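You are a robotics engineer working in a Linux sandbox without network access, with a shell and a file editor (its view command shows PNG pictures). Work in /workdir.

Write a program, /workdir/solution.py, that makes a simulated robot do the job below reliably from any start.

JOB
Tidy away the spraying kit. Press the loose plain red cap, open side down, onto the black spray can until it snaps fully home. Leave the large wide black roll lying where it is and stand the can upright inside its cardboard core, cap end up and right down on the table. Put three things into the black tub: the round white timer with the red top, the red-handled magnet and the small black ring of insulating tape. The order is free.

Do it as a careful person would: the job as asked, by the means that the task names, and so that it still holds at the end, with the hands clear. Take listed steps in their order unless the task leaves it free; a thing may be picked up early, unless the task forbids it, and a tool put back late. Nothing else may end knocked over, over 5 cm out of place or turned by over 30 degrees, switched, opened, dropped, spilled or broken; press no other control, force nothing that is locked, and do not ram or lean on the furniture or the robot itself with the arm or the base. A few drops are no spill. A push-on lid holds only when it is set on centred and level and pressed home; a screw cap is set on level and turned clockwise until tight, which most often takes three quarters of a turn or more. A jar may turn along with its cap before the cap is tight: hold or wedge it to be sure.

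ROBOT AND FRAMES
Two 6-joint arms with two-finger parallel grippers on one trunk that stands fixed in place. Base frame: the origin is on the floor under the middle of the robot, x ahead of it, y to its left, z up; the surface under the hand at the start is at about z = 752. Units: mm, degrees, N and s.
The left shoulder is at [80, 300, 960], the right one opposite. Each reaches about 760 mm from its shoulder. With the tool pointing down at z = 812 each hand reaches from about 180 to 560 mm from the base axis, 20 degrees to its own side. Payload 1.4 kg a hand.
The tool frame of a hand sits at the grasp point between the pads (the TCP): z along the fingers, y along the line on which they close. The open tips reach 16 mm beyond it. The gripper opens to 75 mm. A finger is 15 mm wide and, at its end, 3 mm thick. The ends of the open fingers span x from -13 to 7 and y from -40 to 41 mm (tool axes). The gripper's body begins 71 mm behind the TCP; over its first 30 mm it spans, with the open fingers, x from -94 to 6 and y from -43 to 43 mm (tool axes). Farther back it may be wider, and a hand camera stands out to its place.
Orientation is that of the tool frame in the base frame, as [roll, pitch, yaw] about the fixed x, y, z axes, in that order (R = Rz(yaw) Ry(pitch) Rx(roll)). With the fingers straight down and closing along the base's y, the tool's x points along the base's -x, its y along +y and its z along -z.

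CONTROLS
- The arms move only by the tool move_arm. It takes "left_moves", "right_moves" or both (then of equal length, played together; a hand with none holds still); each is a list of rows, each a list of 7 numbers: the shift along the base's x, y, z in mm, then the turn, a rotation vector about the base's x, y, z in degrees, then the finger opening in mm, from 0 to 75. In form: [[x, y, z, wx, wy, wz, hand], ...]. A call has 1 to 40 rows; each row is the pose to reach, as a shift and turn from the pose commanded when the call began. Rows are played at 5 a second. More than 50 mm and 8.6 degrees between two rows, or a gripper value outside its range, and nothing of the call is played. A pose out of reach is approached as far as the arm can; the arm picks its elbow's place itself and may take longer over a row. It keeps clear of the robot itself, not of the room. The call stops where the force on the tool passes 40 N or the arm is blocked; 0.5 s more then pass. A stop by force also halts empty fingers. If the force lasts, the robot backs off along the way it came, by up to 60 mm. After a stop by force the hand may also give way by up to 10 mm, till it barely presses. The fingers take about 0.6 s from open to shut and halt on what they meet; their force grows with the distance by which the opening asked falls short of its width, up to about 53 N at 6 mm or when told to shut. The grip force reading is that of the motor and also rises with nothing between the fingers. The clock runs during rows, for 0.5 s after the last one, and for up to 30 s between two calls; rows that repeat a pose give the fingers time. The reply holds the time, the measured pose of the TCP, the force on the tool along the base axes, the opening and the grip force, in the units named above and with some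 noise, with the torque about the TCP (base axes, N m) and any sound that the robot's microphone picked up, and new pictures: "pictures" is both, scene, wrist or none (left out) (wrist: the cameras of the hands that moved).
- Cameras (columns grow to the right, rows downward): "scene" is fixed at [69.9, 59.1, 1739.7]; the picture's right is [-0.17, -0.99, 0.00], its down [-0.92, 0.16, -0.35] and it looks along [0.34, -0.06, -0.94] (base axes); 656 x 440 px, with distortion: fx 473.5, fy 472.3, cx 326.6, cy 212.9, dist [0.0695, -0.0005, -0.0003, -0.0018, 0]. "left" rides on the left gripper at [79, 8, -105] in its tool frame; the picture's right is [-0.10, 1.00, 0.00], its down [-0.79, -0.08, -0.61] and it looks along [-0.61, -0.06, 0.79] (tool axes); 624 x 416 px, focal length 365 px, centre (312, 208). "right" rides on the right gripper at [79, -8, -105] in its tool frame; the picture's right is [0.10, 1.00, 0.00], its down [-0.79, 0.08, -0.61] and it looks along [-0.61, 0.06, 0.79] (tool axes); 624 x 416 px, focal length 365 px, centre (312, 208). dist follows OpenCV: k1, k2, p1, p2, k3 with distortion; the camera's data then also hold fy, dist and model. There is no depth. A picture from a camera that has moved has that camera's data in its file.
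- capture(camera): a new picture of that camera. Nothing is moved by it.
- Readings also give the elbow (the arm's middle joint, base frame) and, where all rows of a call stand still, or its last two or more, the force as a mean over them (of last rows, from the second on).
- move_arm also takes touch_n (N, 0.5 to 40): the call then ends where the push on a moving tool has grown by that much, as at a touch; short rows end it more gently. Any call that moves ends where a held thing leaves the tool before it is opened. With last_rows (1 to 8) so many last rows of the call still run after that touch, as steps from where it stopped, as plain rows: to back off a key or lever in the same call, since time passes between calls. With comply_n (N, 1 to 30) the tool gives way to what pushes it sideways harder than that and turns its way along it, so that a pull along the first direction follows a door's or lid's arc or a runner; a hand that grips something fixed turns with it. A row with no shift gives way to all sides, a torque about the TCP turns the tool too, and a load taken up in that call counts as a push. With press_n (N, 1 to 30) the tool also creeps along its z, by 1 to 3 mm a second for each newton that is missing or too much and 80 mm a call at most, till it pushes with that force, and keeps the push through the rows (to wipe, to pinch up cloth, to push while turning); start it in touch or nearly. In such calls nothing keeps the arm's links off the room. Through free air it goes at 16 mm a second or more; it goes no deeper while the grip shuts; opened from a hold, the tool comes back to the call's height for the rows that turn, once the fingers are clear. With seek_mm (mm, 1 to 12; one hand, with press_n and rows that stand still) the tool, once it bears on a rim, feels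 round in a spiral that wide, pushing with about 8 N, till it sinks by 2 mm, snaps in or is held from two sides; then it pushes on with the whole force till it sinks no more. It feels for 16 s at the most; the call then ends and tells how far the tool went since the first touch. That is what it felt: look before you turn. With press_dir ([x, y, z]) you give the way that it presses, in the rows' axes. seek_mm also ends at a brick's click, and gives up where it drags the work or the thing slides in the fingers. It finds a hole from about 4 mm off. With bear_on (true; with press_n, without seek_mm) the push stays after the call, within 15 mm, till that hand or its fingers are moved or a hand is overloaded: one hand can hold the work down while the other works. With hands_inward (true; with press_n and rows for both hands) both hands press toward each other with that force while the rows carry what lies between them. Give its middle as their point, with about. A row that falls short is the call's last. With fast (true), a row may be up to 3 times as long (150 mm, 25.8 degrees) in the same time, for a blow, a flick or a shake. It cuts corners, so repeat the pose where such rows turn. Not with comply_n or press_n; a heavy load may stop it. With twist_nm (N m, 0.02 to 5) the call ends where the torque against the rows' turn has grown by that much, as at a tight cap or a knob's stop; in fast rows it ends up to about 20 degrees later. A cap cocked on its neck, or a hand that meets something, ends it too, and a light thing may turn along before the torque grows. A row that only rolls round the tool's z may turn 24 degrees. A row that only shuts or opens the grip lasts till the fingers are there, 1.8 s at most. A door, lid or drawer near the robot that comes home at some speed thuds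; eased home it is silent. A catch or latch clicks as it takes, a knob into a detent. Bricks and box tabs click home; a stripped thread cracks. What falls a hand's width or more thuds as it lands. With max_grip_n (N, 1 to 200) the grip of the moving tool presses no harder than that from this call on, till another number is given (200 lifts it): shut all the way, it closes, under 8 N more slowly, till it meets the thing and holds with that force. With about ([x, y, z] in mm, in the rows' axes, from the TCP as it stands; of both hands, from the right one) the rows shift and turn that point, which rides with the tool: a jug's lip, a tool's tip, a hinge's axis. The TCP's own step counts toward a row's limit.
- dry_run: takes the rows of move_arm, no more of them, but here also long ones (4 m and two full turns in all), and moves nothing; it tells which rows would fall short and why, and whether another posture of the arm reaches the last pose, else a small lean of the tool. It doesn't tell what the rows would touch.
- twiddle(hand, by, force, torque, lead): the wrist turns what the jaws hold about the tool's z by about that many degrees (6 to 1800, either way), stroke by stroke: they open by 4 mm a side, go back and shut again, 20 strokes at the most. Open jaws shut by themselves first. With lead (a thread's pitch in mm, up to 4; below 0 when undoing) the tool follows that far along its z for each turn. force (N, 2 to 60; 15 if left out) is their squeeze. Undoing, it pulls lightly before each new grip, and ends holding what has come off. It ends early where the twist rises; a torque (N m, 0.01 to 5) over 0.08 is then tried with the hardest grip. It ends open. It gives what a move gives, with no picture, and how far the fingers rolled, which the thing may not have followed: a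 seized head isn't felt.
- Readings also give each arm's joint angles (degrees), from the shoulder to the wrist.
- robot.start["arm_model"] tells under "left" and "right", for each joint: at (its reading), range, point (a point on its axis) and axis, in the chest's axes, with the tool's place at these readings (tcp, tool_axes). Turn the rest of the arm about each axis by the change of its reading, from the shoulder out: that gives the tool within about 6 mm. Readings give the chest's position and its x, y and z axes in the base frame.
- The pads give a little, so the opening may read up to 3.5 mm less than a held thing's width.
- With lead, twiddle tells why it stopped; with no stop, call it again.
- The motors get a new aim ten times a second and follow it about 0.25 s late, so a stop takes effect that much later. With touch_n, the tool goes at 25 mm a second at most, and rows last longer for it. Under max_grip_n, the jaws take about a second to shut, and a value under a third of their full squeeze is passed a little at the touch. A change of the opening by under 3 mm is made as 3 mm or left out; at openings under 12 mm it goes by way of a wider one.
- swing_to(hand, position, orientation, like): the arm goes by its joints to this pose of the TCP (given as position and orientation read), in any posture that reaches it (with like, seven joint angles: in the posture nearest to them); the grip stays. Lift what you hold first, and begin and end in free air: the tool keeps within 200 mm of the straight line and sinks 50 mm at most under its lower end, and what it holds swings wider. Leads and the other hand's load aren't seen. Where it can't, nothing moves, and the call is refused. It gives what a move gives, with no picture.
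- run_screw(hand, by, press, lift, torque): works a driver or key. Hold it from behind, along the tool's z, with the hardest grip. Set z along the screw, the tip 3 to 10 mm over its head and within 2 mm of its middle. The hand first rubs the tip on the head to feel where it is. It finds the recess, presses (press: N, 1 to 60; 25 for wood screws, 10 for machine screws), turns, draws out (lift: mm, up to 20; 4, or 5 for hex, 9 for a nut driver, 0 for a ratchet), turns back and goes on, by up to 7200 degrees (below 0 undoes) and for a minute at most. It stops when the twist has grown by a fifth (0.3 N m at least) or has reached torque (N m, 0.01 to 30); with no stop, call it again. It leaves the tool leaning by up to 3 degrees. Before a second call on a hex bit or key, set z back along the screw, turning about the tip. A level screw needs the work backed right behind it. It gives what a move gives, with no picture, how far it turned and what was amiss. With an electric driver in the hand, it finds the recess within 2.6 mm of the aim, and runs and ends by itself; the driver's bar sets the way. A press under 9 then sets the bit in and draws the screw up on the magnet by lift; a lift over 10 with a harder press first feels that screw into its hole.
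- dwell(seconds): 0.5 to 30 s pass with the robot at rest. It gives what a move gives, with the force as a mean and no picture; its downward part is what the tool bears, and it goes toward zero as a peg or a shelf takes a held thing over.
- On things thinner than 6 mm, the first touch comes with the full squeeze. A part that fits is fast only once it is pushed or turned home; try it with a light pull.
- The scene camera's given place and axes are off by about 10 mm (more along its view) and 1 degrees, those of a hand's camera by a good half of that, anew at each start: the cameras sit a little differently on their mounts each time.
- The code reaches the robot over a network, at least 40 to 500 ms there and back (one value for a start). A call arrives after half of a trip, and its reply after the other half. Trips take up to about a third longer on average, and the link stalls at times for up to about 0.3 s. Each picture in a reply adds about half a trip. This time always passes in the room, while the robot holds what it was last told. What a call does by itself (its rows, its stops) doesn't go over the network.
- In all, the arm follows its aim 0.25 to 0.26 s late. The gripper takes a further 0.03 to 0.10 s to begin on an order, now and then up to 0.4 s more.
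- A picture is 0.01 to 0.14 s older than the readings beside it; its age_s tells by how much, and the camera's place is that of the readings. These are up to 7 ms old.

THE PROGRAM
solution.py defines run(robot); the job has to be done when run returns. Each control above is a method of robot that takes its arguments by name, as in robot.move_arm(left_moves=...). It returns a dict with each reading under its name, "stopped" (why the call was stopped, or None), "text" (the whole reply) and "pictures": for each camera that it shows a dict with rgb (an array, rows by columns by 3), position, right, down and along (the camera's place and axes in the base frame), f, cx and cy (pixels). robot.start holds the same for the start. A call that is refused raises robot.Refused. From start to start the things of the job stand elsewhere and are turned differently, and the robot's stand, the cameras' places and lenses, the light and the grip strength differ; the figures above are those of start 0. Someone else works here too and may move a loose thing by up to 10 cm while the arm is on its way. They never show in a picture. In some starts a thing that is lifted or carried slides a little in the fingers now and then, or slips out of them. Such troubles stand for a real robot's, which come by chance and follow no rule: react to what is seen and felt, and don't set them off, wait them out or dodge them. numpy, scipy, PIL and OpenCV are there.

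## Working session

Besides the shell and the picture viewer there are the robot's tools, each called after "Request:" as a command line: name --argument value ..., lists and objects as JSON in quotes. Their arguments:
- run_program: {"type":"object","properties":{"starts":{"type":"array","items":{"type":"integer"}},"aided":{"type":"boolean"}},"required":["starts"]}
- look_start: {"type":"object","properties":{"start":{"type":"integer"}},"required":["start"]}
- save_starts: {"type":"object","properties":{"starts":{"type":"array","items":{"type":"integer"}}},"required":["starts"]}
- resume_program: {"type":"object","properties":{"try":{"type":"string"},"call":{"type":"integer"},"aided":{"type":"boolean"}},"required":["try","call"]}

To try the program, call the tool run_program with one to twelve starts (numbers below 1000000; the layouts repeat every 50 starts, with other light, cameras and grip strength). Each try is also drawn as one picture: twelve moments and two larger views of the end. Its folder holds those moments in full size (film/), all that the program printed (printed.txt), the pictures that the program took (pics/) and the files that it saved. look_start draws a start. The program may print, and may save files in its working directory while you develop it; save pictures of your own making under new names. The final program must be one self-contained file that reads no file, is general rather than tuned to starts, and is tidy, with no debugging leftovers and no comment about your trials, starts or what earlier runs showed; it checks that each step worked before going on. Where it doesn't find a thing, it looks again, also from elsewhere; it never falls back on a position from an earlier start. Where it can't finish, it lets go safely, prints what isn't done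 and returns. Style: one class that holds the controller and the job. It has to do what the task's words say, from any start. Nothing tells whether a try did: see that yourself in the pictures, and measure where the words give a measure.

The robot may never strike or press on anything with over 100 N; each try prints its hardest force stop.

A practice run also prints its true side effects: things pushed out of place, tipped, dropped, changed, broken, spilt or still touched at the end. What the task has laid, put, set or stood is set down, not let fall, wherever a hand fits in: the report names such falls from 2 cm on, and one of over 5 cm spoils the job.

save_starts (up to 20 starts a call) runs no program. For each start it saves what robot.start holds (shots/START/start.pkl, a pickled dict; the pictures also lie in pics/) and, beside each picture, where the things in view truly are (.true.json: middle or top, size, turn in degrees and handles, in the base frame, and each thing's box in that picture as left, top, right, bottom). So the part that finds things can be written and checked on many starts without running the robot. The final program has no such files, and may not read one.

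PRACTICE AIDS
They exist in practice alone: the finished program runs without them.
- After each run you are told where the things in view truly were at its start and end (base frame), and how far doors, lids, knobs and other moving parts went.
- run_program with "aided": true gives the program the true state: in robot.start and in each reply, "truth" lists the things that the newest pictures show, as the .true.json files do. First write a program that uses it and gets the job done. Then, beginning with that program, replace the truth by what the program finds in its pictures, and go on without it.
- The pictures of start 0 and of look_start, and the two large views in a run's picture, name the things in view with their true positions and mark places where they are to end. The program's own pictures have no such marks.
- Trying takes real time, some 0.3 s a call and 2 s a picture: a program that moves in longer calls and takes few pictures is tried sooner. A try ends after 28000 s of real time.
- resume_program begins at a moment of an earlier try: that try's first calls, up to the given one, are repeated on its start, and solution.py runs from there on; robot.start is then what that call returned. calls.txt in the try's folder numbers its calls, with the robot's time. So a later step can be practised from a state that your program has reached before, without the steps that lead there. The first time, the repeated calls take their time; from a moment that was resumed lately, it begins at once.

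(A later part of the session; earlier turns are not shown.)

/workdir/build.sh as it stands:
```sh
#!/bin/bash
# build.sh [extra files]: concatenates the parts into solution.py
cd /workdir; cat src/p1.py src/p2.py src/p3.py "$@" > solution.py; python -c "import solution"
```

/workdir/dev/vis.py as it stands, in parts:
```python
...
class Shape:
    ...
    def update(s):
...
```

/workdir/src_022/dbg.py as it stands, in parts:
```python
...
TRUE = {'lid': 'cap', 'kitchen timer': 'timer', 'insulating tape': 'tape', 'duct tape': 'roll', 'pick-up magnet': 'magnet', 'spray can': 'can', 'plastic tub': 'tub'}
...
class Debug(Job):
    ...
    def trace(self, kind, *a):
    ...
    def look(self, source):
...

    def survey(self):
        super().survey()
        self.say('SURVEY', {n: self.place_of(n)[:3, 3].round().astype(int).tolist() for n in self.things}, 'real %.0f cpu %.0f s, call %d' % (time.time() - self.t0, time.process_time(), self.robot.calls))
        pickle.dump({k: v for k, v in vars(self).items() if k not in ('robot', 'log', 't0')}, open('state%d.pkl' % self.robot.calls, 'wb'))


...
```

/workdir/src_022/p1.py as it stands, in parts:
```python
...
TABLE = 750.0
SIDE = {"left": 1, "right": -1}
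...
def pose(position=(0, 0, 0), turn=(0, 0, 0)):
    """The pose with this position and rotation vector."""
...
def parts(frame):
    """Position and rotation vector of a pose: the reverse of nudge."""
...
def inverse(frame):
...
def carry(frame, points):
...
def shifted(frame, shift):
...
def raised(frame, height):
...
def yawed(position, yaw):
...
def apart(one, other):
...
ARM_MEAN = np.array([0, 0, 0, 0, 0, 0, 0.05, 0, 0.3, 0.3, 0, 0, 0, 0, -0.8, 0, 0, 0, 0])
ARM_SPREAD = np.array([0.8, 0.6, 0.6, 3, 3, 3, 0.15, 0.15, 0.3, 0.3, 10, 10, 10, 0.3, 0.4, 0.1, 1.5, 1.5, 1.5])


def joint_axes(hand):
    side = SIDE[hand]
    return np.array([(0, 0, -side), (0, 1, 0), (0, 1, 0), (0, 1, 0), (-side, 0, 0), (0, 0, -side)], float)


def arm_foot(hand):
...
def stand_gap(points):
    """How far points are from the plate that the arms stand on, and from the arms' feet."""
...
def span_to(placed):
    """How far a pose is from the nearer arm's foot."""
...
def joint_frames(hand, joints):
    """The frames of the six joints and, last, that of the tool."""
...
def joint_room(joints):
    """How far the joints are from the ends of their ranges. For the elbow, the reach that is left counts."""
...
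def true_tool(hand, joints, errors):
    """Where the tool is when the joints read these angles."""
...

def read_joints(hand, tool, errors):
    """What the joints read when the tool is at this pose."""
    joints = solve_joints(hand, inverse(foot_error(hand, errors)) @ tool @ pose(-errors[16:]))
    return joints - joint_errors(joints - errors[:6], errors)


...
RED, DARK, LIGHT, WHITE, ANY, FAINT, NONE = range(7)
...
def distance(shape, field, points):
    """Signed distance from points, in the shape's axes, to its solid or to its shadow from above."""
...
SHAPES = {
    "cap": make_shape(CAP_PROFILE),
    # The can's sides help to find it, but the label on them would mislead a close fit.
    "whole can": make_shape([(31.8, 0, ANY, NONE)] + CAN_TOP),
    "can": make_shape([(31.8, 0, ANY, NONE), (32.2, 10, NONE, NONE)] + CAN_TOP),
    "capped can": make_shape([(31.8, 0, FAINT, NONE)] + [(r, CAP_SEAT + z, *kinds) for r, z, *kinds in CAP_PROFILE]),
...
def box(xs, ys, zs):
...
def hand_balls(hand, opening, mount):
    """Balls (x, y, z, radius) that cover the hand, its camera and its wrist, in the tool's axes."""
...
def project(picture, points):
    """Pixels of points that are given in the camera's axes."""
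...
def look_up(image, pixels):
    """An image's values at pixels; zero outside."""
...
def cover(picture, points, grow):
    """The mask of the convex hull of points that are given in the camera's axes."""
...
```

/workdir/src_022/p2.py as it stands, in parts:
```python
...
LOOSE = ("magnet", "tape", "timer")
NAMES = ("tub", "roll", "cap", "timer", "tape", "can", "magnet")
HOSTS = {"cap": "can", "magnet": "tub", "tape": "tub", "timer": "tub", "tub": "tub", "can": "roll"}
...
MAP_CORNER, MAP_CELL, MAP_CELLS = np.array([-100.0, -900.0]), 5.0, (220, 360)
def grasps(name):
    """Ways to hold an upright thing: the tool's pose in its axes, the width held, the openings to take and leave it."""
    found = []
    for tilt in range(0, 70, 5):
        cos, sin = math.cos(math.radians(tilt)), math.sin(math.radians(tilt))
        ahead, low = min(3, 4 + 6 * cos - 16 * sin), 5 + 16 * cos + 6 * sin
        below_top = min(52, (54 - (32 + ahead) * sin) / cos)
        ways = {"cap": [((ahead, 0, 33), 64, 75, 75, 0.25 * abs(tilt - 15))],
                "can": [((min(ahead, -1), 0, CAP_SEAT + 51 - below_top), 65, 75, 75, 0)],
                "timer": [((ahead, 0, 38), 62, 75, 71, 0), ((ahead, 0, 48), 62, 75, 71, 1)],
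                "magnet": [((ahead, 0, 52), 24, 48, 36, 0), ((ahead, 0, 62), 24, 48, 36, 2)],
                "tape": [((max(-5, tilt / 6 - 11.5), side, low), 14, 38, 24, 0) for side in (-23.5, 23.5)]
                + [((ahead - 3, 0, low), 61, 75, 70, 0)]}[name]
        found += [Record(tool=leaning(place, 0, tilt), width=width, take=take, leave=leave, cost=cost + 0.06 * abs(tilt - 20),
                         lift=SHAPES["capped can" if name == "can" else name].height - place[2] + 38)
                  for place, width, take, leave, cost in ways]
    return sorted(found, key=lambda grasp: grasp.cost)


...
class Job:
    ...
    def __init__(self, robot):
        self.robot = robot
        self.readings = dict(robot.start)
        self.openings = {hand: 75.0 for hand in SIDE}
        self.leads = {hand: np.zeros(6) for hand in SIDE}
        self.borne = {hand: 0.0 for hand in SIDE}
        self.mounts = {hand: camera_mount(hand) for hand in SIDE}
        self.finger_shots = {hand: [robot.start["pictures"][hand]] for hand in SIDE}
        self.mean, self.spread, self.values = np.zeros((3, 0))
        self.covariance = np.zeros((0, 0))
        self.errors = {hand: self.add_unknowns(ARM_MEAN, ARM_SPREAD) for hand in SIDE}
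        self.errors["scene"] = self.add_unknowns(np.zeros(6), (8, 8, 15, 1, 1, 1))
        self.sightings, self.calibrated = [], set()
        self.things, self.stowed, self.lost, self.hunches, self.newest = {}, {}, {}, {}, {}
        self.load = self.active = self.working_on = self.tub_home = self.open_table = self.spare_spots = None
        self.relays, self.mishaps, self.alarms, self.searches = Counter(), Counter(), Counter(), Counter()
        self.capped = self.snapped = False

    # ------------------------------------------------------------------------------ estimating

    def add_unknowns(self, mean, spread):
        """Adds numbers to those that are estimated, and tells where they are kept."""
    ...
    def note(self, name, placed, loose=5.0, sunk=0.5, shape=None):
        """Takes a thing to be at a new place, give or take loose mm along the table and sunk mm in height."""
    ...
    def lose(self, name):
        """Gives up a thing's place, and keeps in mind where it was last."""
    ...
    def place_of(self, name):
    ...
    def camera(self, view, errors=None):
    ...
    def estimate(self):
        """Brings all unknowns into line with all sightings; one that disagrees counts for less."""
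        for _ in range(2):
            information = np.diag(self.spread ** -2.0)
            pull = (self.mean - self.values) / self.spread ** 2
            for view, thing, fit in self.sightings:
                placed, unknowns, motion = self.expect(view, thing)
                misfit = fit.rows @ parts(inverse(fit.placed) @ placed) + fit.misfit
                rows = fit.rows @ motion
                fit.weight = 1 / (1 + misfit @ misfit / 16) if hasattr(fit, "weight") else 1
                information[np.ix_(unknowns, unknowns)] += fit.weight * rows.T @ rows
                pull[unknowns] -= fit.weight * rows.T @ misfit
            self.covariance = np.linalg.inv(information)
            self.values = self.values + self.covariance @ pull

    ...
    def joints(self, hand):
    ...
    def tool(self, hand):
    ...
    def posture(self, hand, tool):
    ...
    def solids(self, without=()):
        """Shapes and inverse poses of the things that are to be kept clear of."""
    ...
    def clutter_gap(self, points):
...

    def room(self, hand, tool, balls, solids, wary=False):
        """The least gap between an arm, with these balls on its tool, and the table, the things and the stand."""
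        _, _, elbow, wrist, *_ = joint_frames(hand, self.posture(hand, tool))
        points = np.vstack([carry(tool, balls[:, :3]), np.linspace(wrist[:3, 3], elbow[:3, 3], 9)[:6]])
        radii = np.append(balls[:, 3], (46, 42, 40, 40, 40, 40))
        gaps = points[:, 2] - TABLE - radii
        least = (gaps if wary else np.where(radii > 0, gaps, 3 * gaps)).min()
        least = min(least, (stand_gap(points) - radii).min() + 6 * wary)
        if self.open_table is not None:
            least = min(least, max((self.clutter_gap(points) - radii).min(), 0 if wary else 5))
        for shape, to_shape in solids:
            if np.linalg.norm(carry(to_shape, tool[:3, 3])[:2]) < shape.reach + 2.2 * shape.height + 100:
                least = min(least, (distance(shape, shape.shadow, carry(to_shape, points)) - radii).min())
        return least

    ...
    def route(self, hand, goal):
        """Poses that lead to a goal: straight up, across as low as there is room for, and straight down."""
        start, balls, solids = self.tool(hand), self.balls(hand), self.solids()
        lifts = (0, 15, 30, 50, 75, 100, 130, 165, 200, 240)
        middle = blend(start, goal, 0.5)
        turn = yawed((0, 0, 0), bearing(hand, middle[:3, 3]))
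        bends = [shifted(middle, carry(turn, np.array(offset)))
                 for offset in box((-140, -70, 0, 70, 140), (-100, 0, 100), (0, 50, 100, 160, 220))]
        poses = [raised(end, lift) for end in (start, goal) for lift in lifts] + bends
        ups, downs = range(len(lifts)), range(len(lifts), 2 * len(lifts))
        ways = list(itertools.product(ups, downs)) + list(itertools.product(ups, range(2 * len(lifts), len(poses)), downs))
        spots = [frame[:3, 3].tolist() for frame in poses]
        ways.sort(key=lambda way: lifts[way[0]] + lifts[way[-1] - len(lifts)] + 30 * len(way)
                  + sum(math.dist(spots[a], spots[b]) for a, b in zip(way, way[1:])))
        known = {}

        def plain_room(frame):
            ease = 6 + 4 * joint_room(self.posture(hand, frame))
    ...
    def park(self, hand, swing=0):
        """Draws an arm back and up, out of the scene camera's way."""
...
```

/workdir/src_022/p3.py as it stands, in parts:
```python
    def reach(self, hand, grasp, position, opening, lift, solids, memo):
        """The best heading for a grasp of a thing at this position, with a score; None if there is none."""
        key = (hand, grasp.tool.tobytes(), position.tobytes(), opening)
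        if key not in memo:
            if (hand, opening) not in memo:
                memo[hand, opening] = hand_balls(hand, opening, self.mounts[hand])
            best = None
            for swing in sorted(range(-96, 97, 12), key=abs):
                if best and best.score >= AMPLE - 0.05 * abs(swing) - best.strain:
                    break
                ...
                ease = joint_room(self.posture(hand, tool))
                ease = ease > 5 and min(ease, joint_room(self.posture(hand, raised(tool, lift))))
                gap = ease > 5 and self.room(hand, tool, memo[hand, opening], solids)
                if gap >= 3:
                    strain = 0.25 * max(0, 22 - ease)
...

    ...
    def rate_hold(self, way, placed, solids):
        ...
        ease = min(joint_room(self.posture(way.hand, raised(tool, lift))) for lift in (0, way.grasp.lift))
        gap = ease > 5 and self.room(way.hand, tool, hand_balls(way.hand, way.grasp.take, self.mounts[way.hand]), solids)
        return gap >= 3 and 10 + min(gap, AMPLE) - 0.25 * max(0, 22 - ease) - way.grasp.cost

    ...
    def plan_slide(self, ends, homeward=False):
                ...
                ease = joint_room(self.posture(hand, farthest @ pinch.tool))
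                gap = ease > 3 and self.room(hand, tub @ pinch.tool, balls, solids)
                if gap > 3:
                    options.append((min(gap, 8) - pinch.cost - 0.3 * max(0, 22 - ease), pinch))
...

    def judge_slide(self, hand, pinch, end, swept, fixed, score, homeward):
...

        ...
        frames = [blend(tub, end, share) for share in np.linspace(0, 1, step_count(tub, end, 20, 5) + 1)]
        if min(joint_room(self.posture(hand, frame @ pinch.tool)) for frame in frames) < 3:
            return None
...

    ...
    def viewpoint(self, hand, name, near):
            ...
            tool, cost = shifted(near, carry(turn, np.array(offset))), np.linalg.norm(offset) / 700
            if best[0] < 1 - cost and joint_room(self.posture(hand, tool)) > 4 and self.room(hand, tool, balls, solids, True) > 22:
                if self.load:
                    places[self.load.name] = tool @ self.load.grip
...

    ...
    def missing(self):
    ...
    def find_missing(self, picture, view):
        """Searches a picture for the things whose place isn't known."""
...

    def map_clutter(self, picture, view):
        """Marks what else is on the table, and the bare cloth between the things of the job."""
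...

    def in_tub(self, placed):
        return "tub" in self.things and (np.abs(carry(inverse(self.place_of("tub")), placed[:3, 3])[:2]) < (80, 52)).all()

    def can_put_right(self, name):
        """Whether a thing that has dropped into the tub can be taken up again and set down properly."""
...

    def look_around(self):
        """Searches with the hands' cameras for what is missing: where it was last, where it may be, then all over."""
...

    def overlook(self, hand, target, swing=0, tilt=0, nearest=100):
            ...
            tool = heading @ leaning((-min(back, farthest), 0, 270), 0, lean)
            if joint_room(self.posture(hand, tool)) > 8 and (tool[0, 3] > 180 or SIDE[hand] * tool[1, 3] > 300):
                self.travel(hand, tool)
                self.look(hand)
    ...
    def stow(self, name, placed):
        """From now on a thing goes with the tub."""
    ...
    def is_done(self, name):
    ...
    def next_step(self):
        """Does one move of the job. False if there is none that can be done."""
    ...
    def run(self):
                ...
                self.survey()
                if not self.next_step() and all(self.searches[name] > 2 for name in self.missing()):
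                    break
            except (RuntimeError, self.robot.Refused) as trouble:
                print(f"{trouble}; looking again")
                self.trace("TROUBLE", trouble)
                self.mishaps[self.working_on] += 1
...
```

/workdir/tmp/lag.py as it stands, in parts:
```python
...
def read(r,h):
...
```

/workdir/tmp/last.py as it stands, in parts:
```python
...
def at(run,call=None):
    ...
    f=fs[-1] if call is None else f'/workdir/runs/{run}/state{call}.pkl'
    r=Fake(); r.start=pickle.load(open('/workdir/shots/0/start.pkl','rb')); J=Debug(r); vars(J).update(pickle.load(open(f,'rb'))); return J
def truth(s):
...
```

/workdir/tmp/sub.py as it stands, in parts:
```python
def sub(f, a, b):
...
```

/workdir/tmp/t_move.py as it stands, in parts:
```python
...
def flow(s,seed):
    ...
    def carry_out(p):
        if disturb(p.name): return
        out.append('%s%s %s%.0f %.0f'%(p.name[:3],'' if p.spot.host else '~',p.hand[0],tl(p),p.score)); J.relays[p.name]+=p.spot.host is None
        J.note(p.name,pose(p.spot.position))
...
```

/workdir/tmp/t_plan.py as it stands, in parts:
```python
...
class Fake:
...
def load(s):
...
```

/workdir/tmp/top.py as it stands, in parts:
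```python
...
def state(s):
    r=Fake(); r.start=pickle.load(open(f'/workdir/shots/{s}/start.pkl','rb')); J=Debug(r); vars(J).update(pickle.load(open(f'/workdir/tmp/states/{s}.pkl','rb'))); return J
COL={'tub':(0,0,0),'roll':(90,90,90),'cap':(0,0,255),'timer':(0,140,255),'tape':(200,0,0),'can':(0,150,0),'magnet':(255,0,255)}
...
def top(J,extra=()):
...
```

```bash
cd /workdir && python - <<'E'
import sys; sys.path.insert(0,'tmp')
from sub import *
# anchor
sub('p1.py','''def read_joints(hand, tool, errors):''','''def tool_drift(hand, joints):
    """How far each of an arm's errors shifts the tool in this posture."""
    exact = joint_frames(hand, joints)[-1]
    return np.column_stack([(true_tool(hand, joints, step) - exact)[:3, 3] * 50 for step in np.eye(len(ARM_MEAN)) / 50])


def read_joints(hand, tool, errors):''')
sub('p2.py','''        self.errors["scene"] = self.add_unknowns(np.zeros(6), (8, 8, 15, 1, 1, 1))
''','''        self.errors["scene"] = self.add_unknowns(np.zeros(6), (8, 8, 15, 1, 1, 1))
        self.drifts = {hand: tool_drift(hand, self.joints(hand)) / START_DRIFT for hand in SIDE}
        self.home_ground = [place for hand in SIDE
                            for place in (robot.start[f"{hand}_position"][:2], arm_foot(hand)[:2] * (1, 1.5))]
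''')
sub('p2.py','''        self.load = self.active = self.working_on = self.tub_home = self.open_table = self.spare_spots = None
''','''        self.load = self.active = self.working_on = self.tub_home = None
        self.first_look = self.open_table = None
        self.spare_spots = np.zeros((0, 3))
''')
sub('p2.py','''        self.capped = self.snapped = False
''','''        self.capped = self.snapped = False
        self.least_ease, self.least_gap = 5, 3
        self.estimate()
''')
sub('p2.py','''            pull = (self.mean - self.values) / self.spread ** 2
''','''            pull = (self.mean - self.values) / self.spread ** 2
            for hand, rows in self.drifts.items():
                at = self.errors[hand]
                information[at, at] += rows.T @ rows
                pull[at] -= rows.T @ rows @ self.values[at]
''')
sub('p1.py','''

def joint_axes(hand):''','''START_DRIFT = 3  # In the start pose, they leave the tool about this near to where it is read.


def joint_axes(hand):''')
s=open('src/p1.py').read().replace('0.1, 1.5, 1.5, 1.5])\nSTART','0.1, 1.5, 1.5, 1.5])\nSTART'); open('src/p1.py','w').write(s)
# more tilt
sub('p2.py','for tilt in range(0, 70, 5):','for tilt in range(0, 85 if name == "can" else 75, 5):')
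# margins
sub('p3.py','''                ease = ease > 5 and min(ease, joint_room(self.posture(hand, raised(tool, lift))))
                gap = ease > 5 and self.room(hand, tool, memo[hand, opening], solids)
                if gap >= 3:''','''                ease = ease > self.least_ease and min(ease, joint_room(self.posture(hand, raised(tool, lift))))
                gap = ease > self.least_ease and self.room(hand, tool, memo[hand, opening], solids)
                if gap >= self.least_gap:''')
sub('p3.py','''        gap = ease > 5 and self.room(way.hand, tool, hand_balls(way.hand, way.grasp.take, self.mounts[way.hand]), solids)
        return gap >= 3 and 10''','''        balls = hand_balls(way.hand, way.grasp.take, self.mounts[way.hand])
        gap = ease > self.least_ease and self.room(way.hand, tool, balls, solids)
        return gap >= self.least_gap and 10''')
sub('p3.py','''                gap = ease > 3 and self.room(hand, tub @ pinch.tool, balls, solids)
                if gap > 3:''','''                gap = ease > self.least_ease - 2 and self.room(hand, tub @ pinch.tool, balls, solids)
                if gap >= self.least_gap:''')
sub('p3.py','''for frame in frames) < 3:''','''for frame in frames) < self.least_ease - 2:''')
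sub('p3.py','''                if not self.next_step() and all(self.searches[name] > 2 for name in self.missing()):
                    break
''','''                if not self.next_step() and all(self.searches[name] > 2 for name in self.missing()):
                    if self.least_gap == 1 or all(map(self.is_done, HOSTS)):
                        break
                    self.least_ease = self.least_gap = 1  # What is left has to be done with less to spare.
''')
# work area
sub('p2.py','''    def room(self, hand, tool, balls, solids, wary=False):''','''    def within_bounds(self, tool):
        """Whether a pose lies over the ground of the job or toward the robot. Farther out, there may be tall things."""
        places = [*map(self.place_of, self.things), *self.lost.values()]
        corners = np.array([*self.home_ground, *(placed[:2, 3] for placed in places)], np.float32)
        return cv2.pointPolygonTest(cv2.convexHull(corners), tuple(tool[:2, 3]), True) > -60

    def room(self, hand, tool, balls, solids, wary=False):''')
sub('p2.py','''        poses = [raised(end, lift) for end in (start, goal) for lift in lifts] + bends
''','''        poses = [raised(end, lift) for end in (start, goal) for lift in lifts] + list(filter(self.within_bounds, bends))
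''')
sub('p3.py','''            if best[0] < 1 - cost and joint_room(self.posture(hand, tool)) > 4 and self.room(hand, tool, balls, solids, True) > 22:
''','''            if (best[0] < 1 - cost and self.within_bounds(tool) and joint_room(self.posture(hand, tool)) > 4
                    and self.room(hand, tool, balls, solids, wary=True) > 22):
''')
sub('p3.py','''            if joint_room(self.posture(hand, tool)) > 8 and (tool[0, 3] > 180 or SIDE[hand] * tool[1, 3] > 300):
''','''            off_the_trunk = tool[0, 3] > 180 or SIDE[hand] * tool[1, 3] > 300
            if off_the_trunk and self.within_bounds(tool) and joint_room(self.posture(hand, tool)) > 8:
''')
# clutter map
between('p3.py','    def map_clutter(','    def in_tub(','''    def mark_clutter(self, picture, view):
        """Marks in a picture what else is on the table, and the cloth between the things of the job."""
        to_camera = inverse(self.camera(view))
        known = ~picture.free
        for name, thing in self.things.items():
            known |= cover(picture, carry(to_camera @ self.place_of(name), thing.shape.skin), picture.focal[0] / 70)
        grey = cv2.GaussianBlur(picture.rgb.mean(2), (0, 0), 1)
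        slope = np.hypot(cv2.Sobel(grey, -1, 1, 0), cv2.Sobel(grey, -1, 0, 1)) / 8
        rough = ((slope > 0.045 * (grey + 0.3)) | (grey < 0.3) | picture.layers[RED][1]) & ~known
        feet = np.array([self.place_of(name)[:3, 3] for name in self.things])
        between = cover(picture, carry(to_camera, feet), picture.focal[0] / 42) & picture.free
        self.first_look = picture, view, np.dstack([rough, between]).astype(np.float32)
        self.home_ground += list(feet[:, :2])

    def map_clutter(self):
        """Lays those marks onto the table, as the scene camera's place is known by now."""
        picture, view, marks = self.first_look
        cells = np.array(box(*map(range, MAP_CELLS), (0,))) * MAP_CELL + (*MAP_CORNER, TABLE)
        cells = cells.reshape(*MAP_CELLS, 3)
        clutter, between = look_up(marks, project(picture, carry(inverse(self.camera(view)), cells))).transpose(2, 0, 1)
        self.open_table = cv2.distanceTransform((clutter < 0.4).astype(np.uint8), cv2.DIST_L2, 5) * MAP_CELL
        self.spare_spots = cells[::3, ::3][between[::3, ::3] > 0.99]
        self.trace("map", clutter >= 0.4)

''')
between('p3.py','    def survey(self):','    def look_around(','''    def count_dropped(self):
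        """What was lost from view over the tub, and shows nowhere else, lies in it."""
        for name in set(LOOSE) & set(self.lost) - {*self.stowed, self.load and self.load.name}:
            placed = self.place_of(name) if name in self.things else self.lost[name]
            if self.in_tub(placed) and not self.can_put_right(name):
                self.stow(name, pose((*placed[:2, 3], min(placed[2, 3], TABLE + 22))))

    def survey(self):
        """Draws the arms back and brings the places of all things up to date."""
        for swings in ((0, 0), (40, 0), (0, 40), (0, -45)):
            for hand, swing in zip(SIDE, swings):
                self.park(hand, swing)
            for name, seen in self.look("scene").items():
                if seen is False:
                    self.lose(name)
            self.find_missing(*self.newest["scene"])
            self.count_dropped()
            if self.load or all(self.searches[name] > 1 for name in self.missing()):
                break
        else:
            self.look_around()
        self.searches.update(self.missing())
        if "can" in self.missing() and not self.snapped:
            self.capped = False
        if not self.first_look and len(self.things) > 2:
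            self.mark_clutter(*self.newest["scene"])
        if self.first_look:
            self.map_clutter()
        for hand in SIDE:
            self.park(hand)

''')
E
sed -n 98,106p src/p1.py; ./build.sh src/dbg.py; cat tmp/t_plan.py | head -60; grep LEFT tmp/move_a.txt; wc -l tmp/move_a.txt
```

```text
LINKS = np.array([(60, 0, 960), (20, 0, 0), (0, 0, 264), (-60, 0, 245), (0, 0, 74), (0, 0, 0)], float)
REST = np.array([0, 0, 0, 0, 90, 0])
TOOL = np.array([43.9, 0, 166.4])
JOINT_LOW = np.array([-148, -88, 14, -88, 2, -118])
JOINT_HIGH = np.array([173, 118, 175, 88, 178, 118])
JOINT_STIFFNESS = np.array([80, 80, 80, 10, 10, 10]) * 1000  # N mm per radian

# What lies between an arm's readings and the truth: joint offsets, sag of joints 2 to 5 for each
# 100 mm of overhang, a nudge of the arm's foot and a shift of the tool.
import sys,pickle,time,os; sys.path.insert(0,'/workdir'); sys.path.insert(0,'/workdir/tmp'); os.chdir('/workdir/tmp')
from solution import *
from t_scene import true_things, truth
class Fake:
    def capture(s,camera): return {'pictures':{camera:s.start['pictures'][camera]}}
def load(s):
    r=Fake(); r.start=pickle.load(open(f'/workdir/shots/{s}/start.pkl','rb')); J=Debug(r); J.look('scene'); J.find_missing(*J.newest['scene']); T=true_things(s); notes=[]
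    for n in J.missing():
        notes.append('no '+n)
        if n in T: J.note(n,yawed([*T[n],TABLE],truth(s)['plastic tub']['yaw']))
    for n in T:
        if math.dist(T[n],J.place_of(n)[:2,3])>45: notes.append('WRONG '+n)
    J.map_clutter(*J.newest['scene']); J.calibrated=set(SIDE)
    return J,notes
if __name__=='__main__':
  for s in eval(sys.argv[1]):
    t0=time.time(); J,out=load(s); os.replace('map.png',f'map{s}.png')
    for n in ('cap','tape','timer','magnet','can'):
        if n not in J.things or n=='can' and 'roll' not in J.things: continue
        for k in range(3):
            p=J.plan(n)
            if not p: out.append(n+' NONE'); break
            out.append('%s %s%.0f%s %.0f'%(n[:3],p.hand[0],np.degrees(np.arccos(-p.grasp.tool[2,2])),'' if p.spot.host else '~',p.score)); J.relays[n]+=1
            J.note(n,pose(p.spot.position))
            if p.spot.host: break
        if n=='cap': del J.things['cap']; J.capped=True; J.note('can',J.place_of('can'),shape=SHAPES['capped can'])
    print(s,'tub %.0f'%min(math.dist(arm_foot(h)[:2],J.place_of('tub')[:2,3]) for h in SIDE),', '.join(out),'%.0fs'%(time.time()-t0),flush=True)
1 1 cap r30 9, MOVE tim [678 169], MOVE tim [722 200], mag~ r20 -63, mag l65 -59, can r60 13 LEFT ['tape', 'timer'] 71s
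4 2 cap r30 9, MOVE tim [790 122], SLIDE l 217mm -8, mag r35 6, MOVE tap [467 164], tap l35 4, SLIDE l 207mm 2, SLIDE l 208mm -7, SLIDE l 208mm 2, SLIDE l 208mm -7, SLIDE l 208mm 2, can r50 13 LEFT ['timer'] 63s
49 tmp/move_a.txt
```

```bash
cd /workdir/tmp && pkill -f t_move.py; cat > mk_states.py <<'E'
"""Caches each layout in the true frame: states/N.pkl, and the things in the table's frame."""
from t_plan import *
import json,glob
def true(s):
    out={}
    for f in glob.glob(f'/workdir/shots/{s}/pics/*.true.json'):
        for t in json.load(open(f))['things']: out[TRUE.get(t['name'],t['name'])]=t
    return out
for s in eval(sys.argv[1]):
    r=Fake(); r.start=pickle.load(open(f'/workdir/shots/{s}/start.pkl','rb')); J=Debug(r); J.look('scene'); J.find_missing(*J.newest['scene']); T=true(s)
    both=[n for n in NAMES if n in T and n in J.things and math.dist(T[n]['centre'][:2],J.place_of(n)[:2,3])<45]
    off=np.append(np.median([J.place_of(n)[:2,3]-T[n]['centre'][:2] for n in both],0),0)
    view=J.newest['scene'][1]; view.given=shifted(view.given,-off); J.sightings=[]
    for n in NAMES:
        if n in T: J.note(n,yawed([*T[n]['centre'][:2],TABLE],T[n]['yaw']*(n=='tub')))
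        elif n in J.things: J.note(n,shifted(J.place_of(n),-off))
    J.mark_clutter(*J.newest['scene']); J.map_clutter(); J.calibrated=set(SIDE)
    for h in SIDE: J.values[J.errors[h]]=0
    table=yawed([*T['work table']['centre'][:2],TABLE],T['work table']['yaw']+90)
    st={k:getattr(J,k) for k in ('mean','spread','values','covariance','things','open_table','spare_spots','calibrated','home_ground')}
    st['table']=table; pickle.dump(st,open(f'states/{s}.pkl','wb'))
    print(s,parts(table)[[0,1,5]].round(),*['%s %d,%d'%(n[:3],*(inverse(table)@J.place_of(n))[:2,3]) if n in J.things else 'NO '+n for n in NAMES],flush=True)
E
export OPENBLAS_NUM_THREADS=1; python mk_states.py "range(20)" > s_a.txt & python mk_states.py "range(20,40)" > s_b.txt; wait; cat s_a.txt s_b.txt
```

```text
0 [685. 350.   0.] tub -128,-371 rol -118,-558 cap -314,-281 tim -28,-212 tap -427,-176 can -393,-441 mag -253,-660
1 [785. 350.   0.] tub 6,-268 rol -97,-456 cap -313,-279 tim -142,-266 tap -366,-179 can -253,-458 mag -336,-751
2 [735. 350.   0.] tub -104,-372 rol -65,-551 cap -315,-279 tim -126,-192 tap -351,-170 can -407,-513 mag -320,-520
3 [735. 400.   0.] tub -87,-405 rol -274,-589 cap -315,-280 tim -27,-226 tap -327,-182 can -315,-470 mag -396,-560
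4 [785. 350.   0.] tub -19,-338 rol -141,-522 cap -314,-277 tim -65,-187 tap -252,-150 can -248,-484 mag -308,-734
5 [ 838. -202.  -45.] tub -168,-355 rol -99,-539 cap -315,-280 tim -170,-200 tap -287,-160 can -414,-412 mag -318,-674
6 [785. 350.   0.] tub -7,-305 rol -102,-570 cap -313,-281 tim -168,-230 tap -264,-154 can -269,-387 mag -189,-723
7 [735. 400.   0.] tub -32,-348 rol -107,-498 cap -315,-280 tim -91,-183 tap -330,-143 can -225,-452 mag -194,-629
8 [735. 400.   0.] tub -111,-458 rol -236,-658 cap -315,-280 tim -221,-260 tap -402,-168 can -343,-402 mag -427,-546
9 [785. 450.   0.] tub -96,-303 rol -44,-561 cap -315,-280 tim -235,-280 tap -311,-175 can -446,-366 mag -298,-696
10 [785. 400.   0.] tub -204,-353 rol -60,-545 cap -315,-280 tim -95,-183 tap -429,-186 can -438,-498 mag -329,-575
11 [735. 450.   0.] tub -49,-367 rol -272,-528 cap -315,-280 tim -145,-203 tap -249,-132 can -417,-366 mag -323,-646
12 [785. 400.   0.] tub -167,-322 rol -102,-517 cap -315,-280 tim -121,-176 tap -373,-135 can -296,-545 mag -220,-593
13 [735. 350.   0.] tub -161,-336 rol -137,-524 cap -316,-279 tim -104,-171 tap -314,-125 can -304,-511 mag -272,-702
14 [685. 400.   0.] tub -10,-322 rol -214,-535 cap -314,-279 tim -142,-192 tap -264,-133 can -337,-440 mag -253,-725
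15 [735. 350.   0.] tub -152,-347 rol -116,-555 cap -313,-279 tim -154,-166 tap -391,-135 can -392,-536 mag -224,-559
16 [735. 400.   0.] tub -167,-332 rol -251,-523 cap -315,-280 tim -17,-197 tap -206,-142 can -424,-484 mag -308,-681
17 [785. 450.   0.] tub -154,-376 rol -172,-530 cap -315,-280 tim -126,-207 tap -379,-127 can -384,-446 mag -295,-715
18 [735. 350.   0.] tub -36,-338 rol -275,-580 cap -317,-281 tim -250,-158 tap -420,-157 can -381,-455 mag -239,-701
19 [785. 400.   0.] tub -96,-321 rol -128,-508 cap -315,-280 tim -189,-172 tap -278,-163 can -365,-491 mag -275,-508
20 [735. 350.   0.] tub -81,-372 rol -61,-552 cap -310,-280 tim -94,-187 tap -296,-157 can -411,-508 mag -207,-576
21 [785. 400.   0.] tub -155,-359 rol -62,-566 cap -315,-280 tim -207,-158 tap -416,-130 can -424,-466 mag -299,-531
22 [785. 350.   0.] tub -147,-320 rol -78,-463 cap -315,-279 tim -94,-197 tap -292,-137 can -288,-507 mag -343,-736
23 [835. 500.   0.] tub -89,-375 rol -266,-537 cap -315,-280 tim -79,-176 tap -219,-251 can -451,-468 mag -262,-768
24 [685. 350.   0.] tub -128,-346 rol -228,-638 cap -315,-279 tim -182,-161 tap -420,-141 can -382,-472 mag -341,-751
25 [685. 350.   0.] tub -45,-347 rol -213,-676 cap -314,-284 tim -124,-186 tap -279,-151 can -310,-506 mag -324,-712
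26 [735. 350.   0.] tub -22,-298 rol -117,-572 cap -313,-278 tim -175,-212 tap -405,-214 can -372,-492 mag -265,-583
27 [735. 450.   0.] tub -84,-354 rol -101,-559 cap -315,-280 tim -50,-160 tap -253,-130 can -259,-411 mag -250,-638
28 [ 767. -202.  -45.] tub -118,-359 rol -142,-559 cap -315,-280 tim -121,-158 tap -303,-187 can -381,-369 mag -212,-731
29 [735. 350.   0.] tub -75,-261 rol -227,-593 cap -315,-278 tim -198,-173 tap -319,-155 can -336,-540 mag -304,-744
30 [785. 400.   0.] tub -63,-399 rol -76,-565 cap -315,-280 tim -128,-160 tap -289,-155 can -350,-474 mag -302,-591
31 [785. 400.   0.] tub -158,-422 rol -124,-558 cap -315,-280 tim -140,-232 tap -367,-172 can -348,-410 mag -261,-605
32 [785. 350.   0.] tub -16,-254 rol -183,-518 cap -314,-280 tim -220,-216 tap -319,-169 can -343,-522 mag -211,-704
33 [885. 450.   0.] tub -162,-379 rol -213,-597 cap -315,-280 tim -196,-152 tap -356,-135 can -444,-489 mag -279,-726
34 [785. 400.   0.] tub -44,-344 rol -270,-550 cap -315,-280 tim -235,-280 tap -245,-135 can -454,-459 mag -277,-729
35 [735. 350.   0.] tub -6,-358 rol -232,-556 cap -313,-282 tim -91,-180 tap -418,-165 can -282,-378 mag -302,-673
36 [735. 300.   0.] tub 1,-354 rol -57,-541 cap -314,-280 tim -28,-194 tap -396,-190 can -399,-395 mag -243,-543
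37 [735. 500.   0.] tub 13,-340 rol -205,-529 cap -315,-280 tim -183,-159 tap -396,-195 can -418,-385 mag -232,-735
38 [272. 838.  45.] tub -108,-391 rol -166,-562 cap -315,-280 tim -19,-211 tap -252,-190 can -444,-484 mag -337,-598
39 [785. 350.   0.] tub -86,-328 rol -127,-550 cap -313,-280 tim -292,-154 tap -398,-195 can -397,-403 mag -261,-532
```

```bash
cd /workdir/tmp && cat > t_syn.py <<'E'
"""Kinematic dry flow on made-up layouts like the known ones. usage: t_syn.py seeds [move chance]"""
import sys; sys.path.insert(0,'/workdir/tmp')
from top import *
ST=[pickle.load(open(f'/workdir/tmp/states/{s}.pkl','rb')) for s in range(40)]
POS={n:np.array([(inverse(st['table'])@st['things'][n].base)[:2,3] for st in ST]) for n in NAMES}
SPAN={n:max(span_to(st['things'][n].base) for st in ST) for n in NAMES}
START=pickle.load(open('/workdir/shots/0/start.pkl','rb'))
tl=lambda p:np.degrees(np.arccos(-p.grasp.tool[2,2]))
def gap(J,n,placed):
    skin=carry(placed,J.things[n].shape.skin if n in J.things else SHAPES[n].skin)
    return min([distance(sh,sh.shadow,carry(t,skin)).min() for sh,t in J.solids([n])]+[99]), J.clutter_gap(skin*(1,1,0)).min()
def make(seed):
    rng=np.random.default_rng(seed); b=rng.integers(40); st=ST[b]; r=Fake(); r.start=START; J=Debug(r); J.log=open(os.devnull,'w'); J.trace=lambda *a:None
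    J.open_table=st['open_table']; J.calibrated=set(SIDE)
    J.values=J.values+np.linalg.cholesky(J.covariance)@rng.normal(size=len(J.values))
    for n in ('cap','tub','roll','can','timer','tape','magnet'):
        for _ in range(500):
            p=POS[n][rng.integers(40)]+rng.normal(size=2)*(18 if n!='cap' else 0)
            placed=st['table']@yawed((*p,0),rng.uniform(0,180)*(n=='tub')); g,c=gap(J,n,placed)
            if g>14 and c>0 and span_to(placed)<SPAN[n]+12 and stand_gap(carry(placed,SHAPES[n].skin)*(1,1,0)).min()>4: break
        J.note(n,placed)
    feet=np.array([J.place_of(n)[:2,3] for n in J.things],np.float32); hull=cv2.convexHull(feet); J.home_ground+=list(feet)
    cells=(np.array(box(*map(range,MAP_CELLS),(0,)))*MAP_CELL+(*MAP_CORNER,TABLE)).reshape(*MAP_CELLS,3)[::3,::3].reshape(-1,3)
    J.spare_spots=cells[[cv2.pointPolygonTest(hull,tuple(c[:2]),True)>-25 for c in cells]]
    return J,b,rng
def flow(seed,chance):
    J,b,rng=make(seed); out=[]; t0=time.time(); left=[1]; first=top(J); worst=[99]
    def disturb(name):
        if not left[0] or rng.random()>chance: return False
        for _ in range(100):
            a=rng.random()*math.tau; d=rng.uniform(45,100); placed=shifted(J.place_of(name),(d*math.cos(a),d*math.sin(a),0)); g,c=gap(J,name,placed)
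            if g>10 and c>5 and span_to(placed)<max(690,span_to(J.place_of(name))):
                J.note(name,placed); left[0]-=1; out.append('MOVE %s'%name[:3]); return True
        return False
    def carry_out(p):
        if disturb(p.name): return
        worst[0]=min(worst[0],p.score)
        out.append('%s%s %s%.0f %.0f'%(p.name[:3],'' if p.spot.host else '~',p.hand[0],tl(p),p.score)); J.relays[p.name]+=p.spot.host is None
        J.note(p.name,pose(p.spot.position))
        if p.spot.host=='tub': J.stow(p.name,J.place_of(p.name))
        if p.spot.host=='can': del J.things['cap']; J.capped=J.snapped=True; J.note('can',J.place_of('can'),shape=SHAPES['capped can'])
    def slide(p):
        J.relays['tub']+=1
        if J.tub_home is None: J.tub_home=J.place_of('tub')
        out.append('SLIDE %s%.0f %.0fmm %.0f'%(p.hand[0],tl(p),apart(p.end,J.place_of('tub')),p.score)); J.note('tub',p.end)
    J.carry_out=carry_out; J.slide=slide
    for _ in range(24):
        if not J.next_step():
            if J.least_gap==1 or all(map(J.is_done,HOSTS)): break
            J.least_ease=J.least_gap=1; out.append('BOLD')
    rest=[n for n in HOSTS if not J.is_done(n)]
    print(seed,'b%d'%b,', '.join(out),'LEFT %s'%rest if rest else 'POOR' if worst[0]<-6 else 'ok','%.0fs'%(time.time()-t0),flush=True)
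    if rest or worst[0]<-6: cv2.imwrite(f'syn{seed}.png',np.hstack([first,top(J)]))
    return J
if __name__=='__main__':
    for seed in eval(sys.argv[1]): flow(seed,float(sys.argv[2]))
E
export OPENBLAS_NUM_THREADS=1; python - <<'E'
from t_syn import *
print(SPAN)
for s,st in enumerate(ST):
    r=Fake(); r.start=START; J=Debug(r); J.open_table=st['open_table']
    for n in NAMES: J.note(n,st['things'][n].base)
    print(s,'%.0f'%min(gap(J,n,J.place_of(n))[0] for n in NAMES),end=' | ')
E
(nohup python t_syn.py "range(0,400,2)" 0.1 > syn_a.txt 2>&1 &); (nohup python t_syn.py "range(1,400,2)" 0.1 > syn_b.txt 2>&1 &); sleep 500; cat syn_a.txt syn_b.txt
```

```text
{'tub': 762.8138698267094, 'roll': 705.8124084536897, 'cap': 526.3078946776307, 'timer': 696.4136701702516, 'tape': 558.3341293526664, 'can': 526.4076367227208, 'magnet': 546.5272179864421}
0 62 | 1 43 | 2 28 | 3 36 | 4 24 | 5 25 | 6 50 | 7 38 | 8 33 | 9 17 | 10 14 | 11 50 | 12 33 | 13 38 | 14 55 | 15 29 | 16 26 | 17 35 | 18 48 | 19 28 | 20 24 | 21 62 | 22 22 | 23 38 | 24 62 | 25 38 | 26 49 | 27 50 | 28 30 | 29 26 | 30 14 | 31 18 | 32 48 | 33 60 | 34 17 | 35 36 | 36 40 | 37 55 | 38 24 | 39 52 | 0 b34 cap l35 8, tim~ l55 -4, SLIDE l70 232mm -15, mag~ r40 6, mag l35 10, tap l25 6, tim r50 1, SLIDE l70 222mm -0, can r35 14 ok 58s
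2 b33 cap l30 9, SLIDE l41 82mm -4, mag~ r20 7, mag l35 10, tap l30 6, tim l45 8, SLIDE l41 72mm 3, can r65 12 ok 45s
4 b29 cap r15 13, mag r35 6, MOVE tap, tap r40 2, tim~ l40 6, tim r40 9, can r20 15 ok 38s
6 b17 cap l20 12, mag l40 5, tap l35 4, tim~ l60 5, tim l40 8, can r55 13 ok 33s
8 b28 cap r15 13, mag r10 10, tap r20 6, tim r20 10, can r20 14 ok 22s
10 b31 cap l20 11, SLIDE l41 87mm -1, mag r35 9, tap r30 6, tim~ l20 9, tim r30 12, SLIDE l36 77mm 3, can r65 12 ok 44s
12 b24 cap r15 13, mag r30 6, tap r40 4, tim l60 5, MOVE can, can r45 14 ok 29s
14 b6 cap r25 11, SLIDE r31 23mm 2, mag r40 6, MOVE tap, tap r35 5, tim~ l45 8, tim r40 11, can r65 12 ok 58s
16 b21 cap l25 11, mag r55 3, tap l30 3, MOVE tim, tim r55 6, can r25 15 ok 35s
18 b35 cap r20 12, tim~ l25 13, SLIDE l41 159mm -4, mag r45 9, MOVE tap, tap l30 7, tim l30 11, SLIDE l36 149mm 3, can r55 13 ok 67s
20 b35 cap r15 13, mag l45 11, tap l30 7, tim l60 3, can r40 14 ok 22s
1 b18 cap r20 12, SLIDE r36 25mm 2, MOVE mag, mag r30 7, tap r35 3, tim l40 12, can r30 14 ok 47s
3 b32 cap r25 11, SLIDE l65 254mm -13, mag r35 7, tap r25 5, tim~ l50 7, tim r35 10, SLIDE l65 244mm 0, can r50 13 ok 51s
5 b26 cap r20 12, SLIDE l46 114mm -2, mag r40 7, tap~ l20 2, tap r30 5, tim~ l35 7, tim r30 10, SLIDE l41 104mm 3, can r45 14 ok 61s
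7 b37 cap l20 12, mag l55 -1, tap l35 2, tim l40 4, can r25 15 ok 29s
9 b16 cap l15 12, mag r35 2, tap l35 2, tim l40 12, can r20 15 ok 26s
11 b5 cap r15 8, mag r20 12, MOVE tap, tap r20 8, tim r50 7, can r20 10 ok 45s
13 b35 cap l15 13, SLIDE r31 110mm -1, mag r30 11, tap l25 7, tim l25 10, SLIDE r21 100mm 4, can r20 15 ok 42s
15 b37 cap l15 13, SLIDE l50 163mm -5, mag l30 11, tap l25 7, tim l45 8, SLIDE l46 153mm 3, can r65 12 ok 42s
17 b29 cap r20 12, tim~ l35 13, SLIDE l46 155mm -4, MOVE mag, mag~ r20 7, mag l25 10, tap l35 6, tim l35 9, SLIDE l46 145mm 3, can r50 13 ok 80s
19 b23 cap l15 13, SLIDE l46 153mm -4, MOVE mag, mag l50 9, tap l25 7, tim l45 10, SLIDE l46 143mm 3, can r70 12 ok 37s
```

```bash
cd /workdir; sleep 570; cd tmp; cat syn_a.txt syn_b.txt | grep -v " ok "; cat syn_a.txt syn_b.txt | wc -l
```

```text
49
```

```bash
sleep 575; cd /workdir/tmp; cat syn_a.txt syn_b.txt | wc -l
```

```text
78
```

```bash
sleep 575; cd /workdir/tmp; cat syn_a.txt syn_b.txt | wc -l
```

```text
111
```

```bash
sleep 575; cd /workdir/tmp; cat syn_a.txt syn_b.txt | wc -l
```

```text
138
```

```bash
sleep 575; cd /workdir/tmp; cat syn_a.txt syn_b.txt | grep -E "LEFT|POOR|BOLD|Error"; cat syn_a.txt syn_b.txt | wc -l
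```

```text
60 b6 cap r25 10, mag r45 -7, tap~ l25 -6, tap r40 -3, MOVE tim, tim~ l35 5, tim r45 8, can r20 15 POOR 49s
138 b25 MOVE cap, cap r5 8, mag l55 -6, tap r40 -5, tim l40 6, can r45 14 POOR 32s
164
```

```bash
cd /workdir; pkill -f t_syn.py; ./build.sh src/dbg.py; cat tmp/syn_a.txt tmp/syn_b.txt | grep -c LEFT
```

```text
0
```

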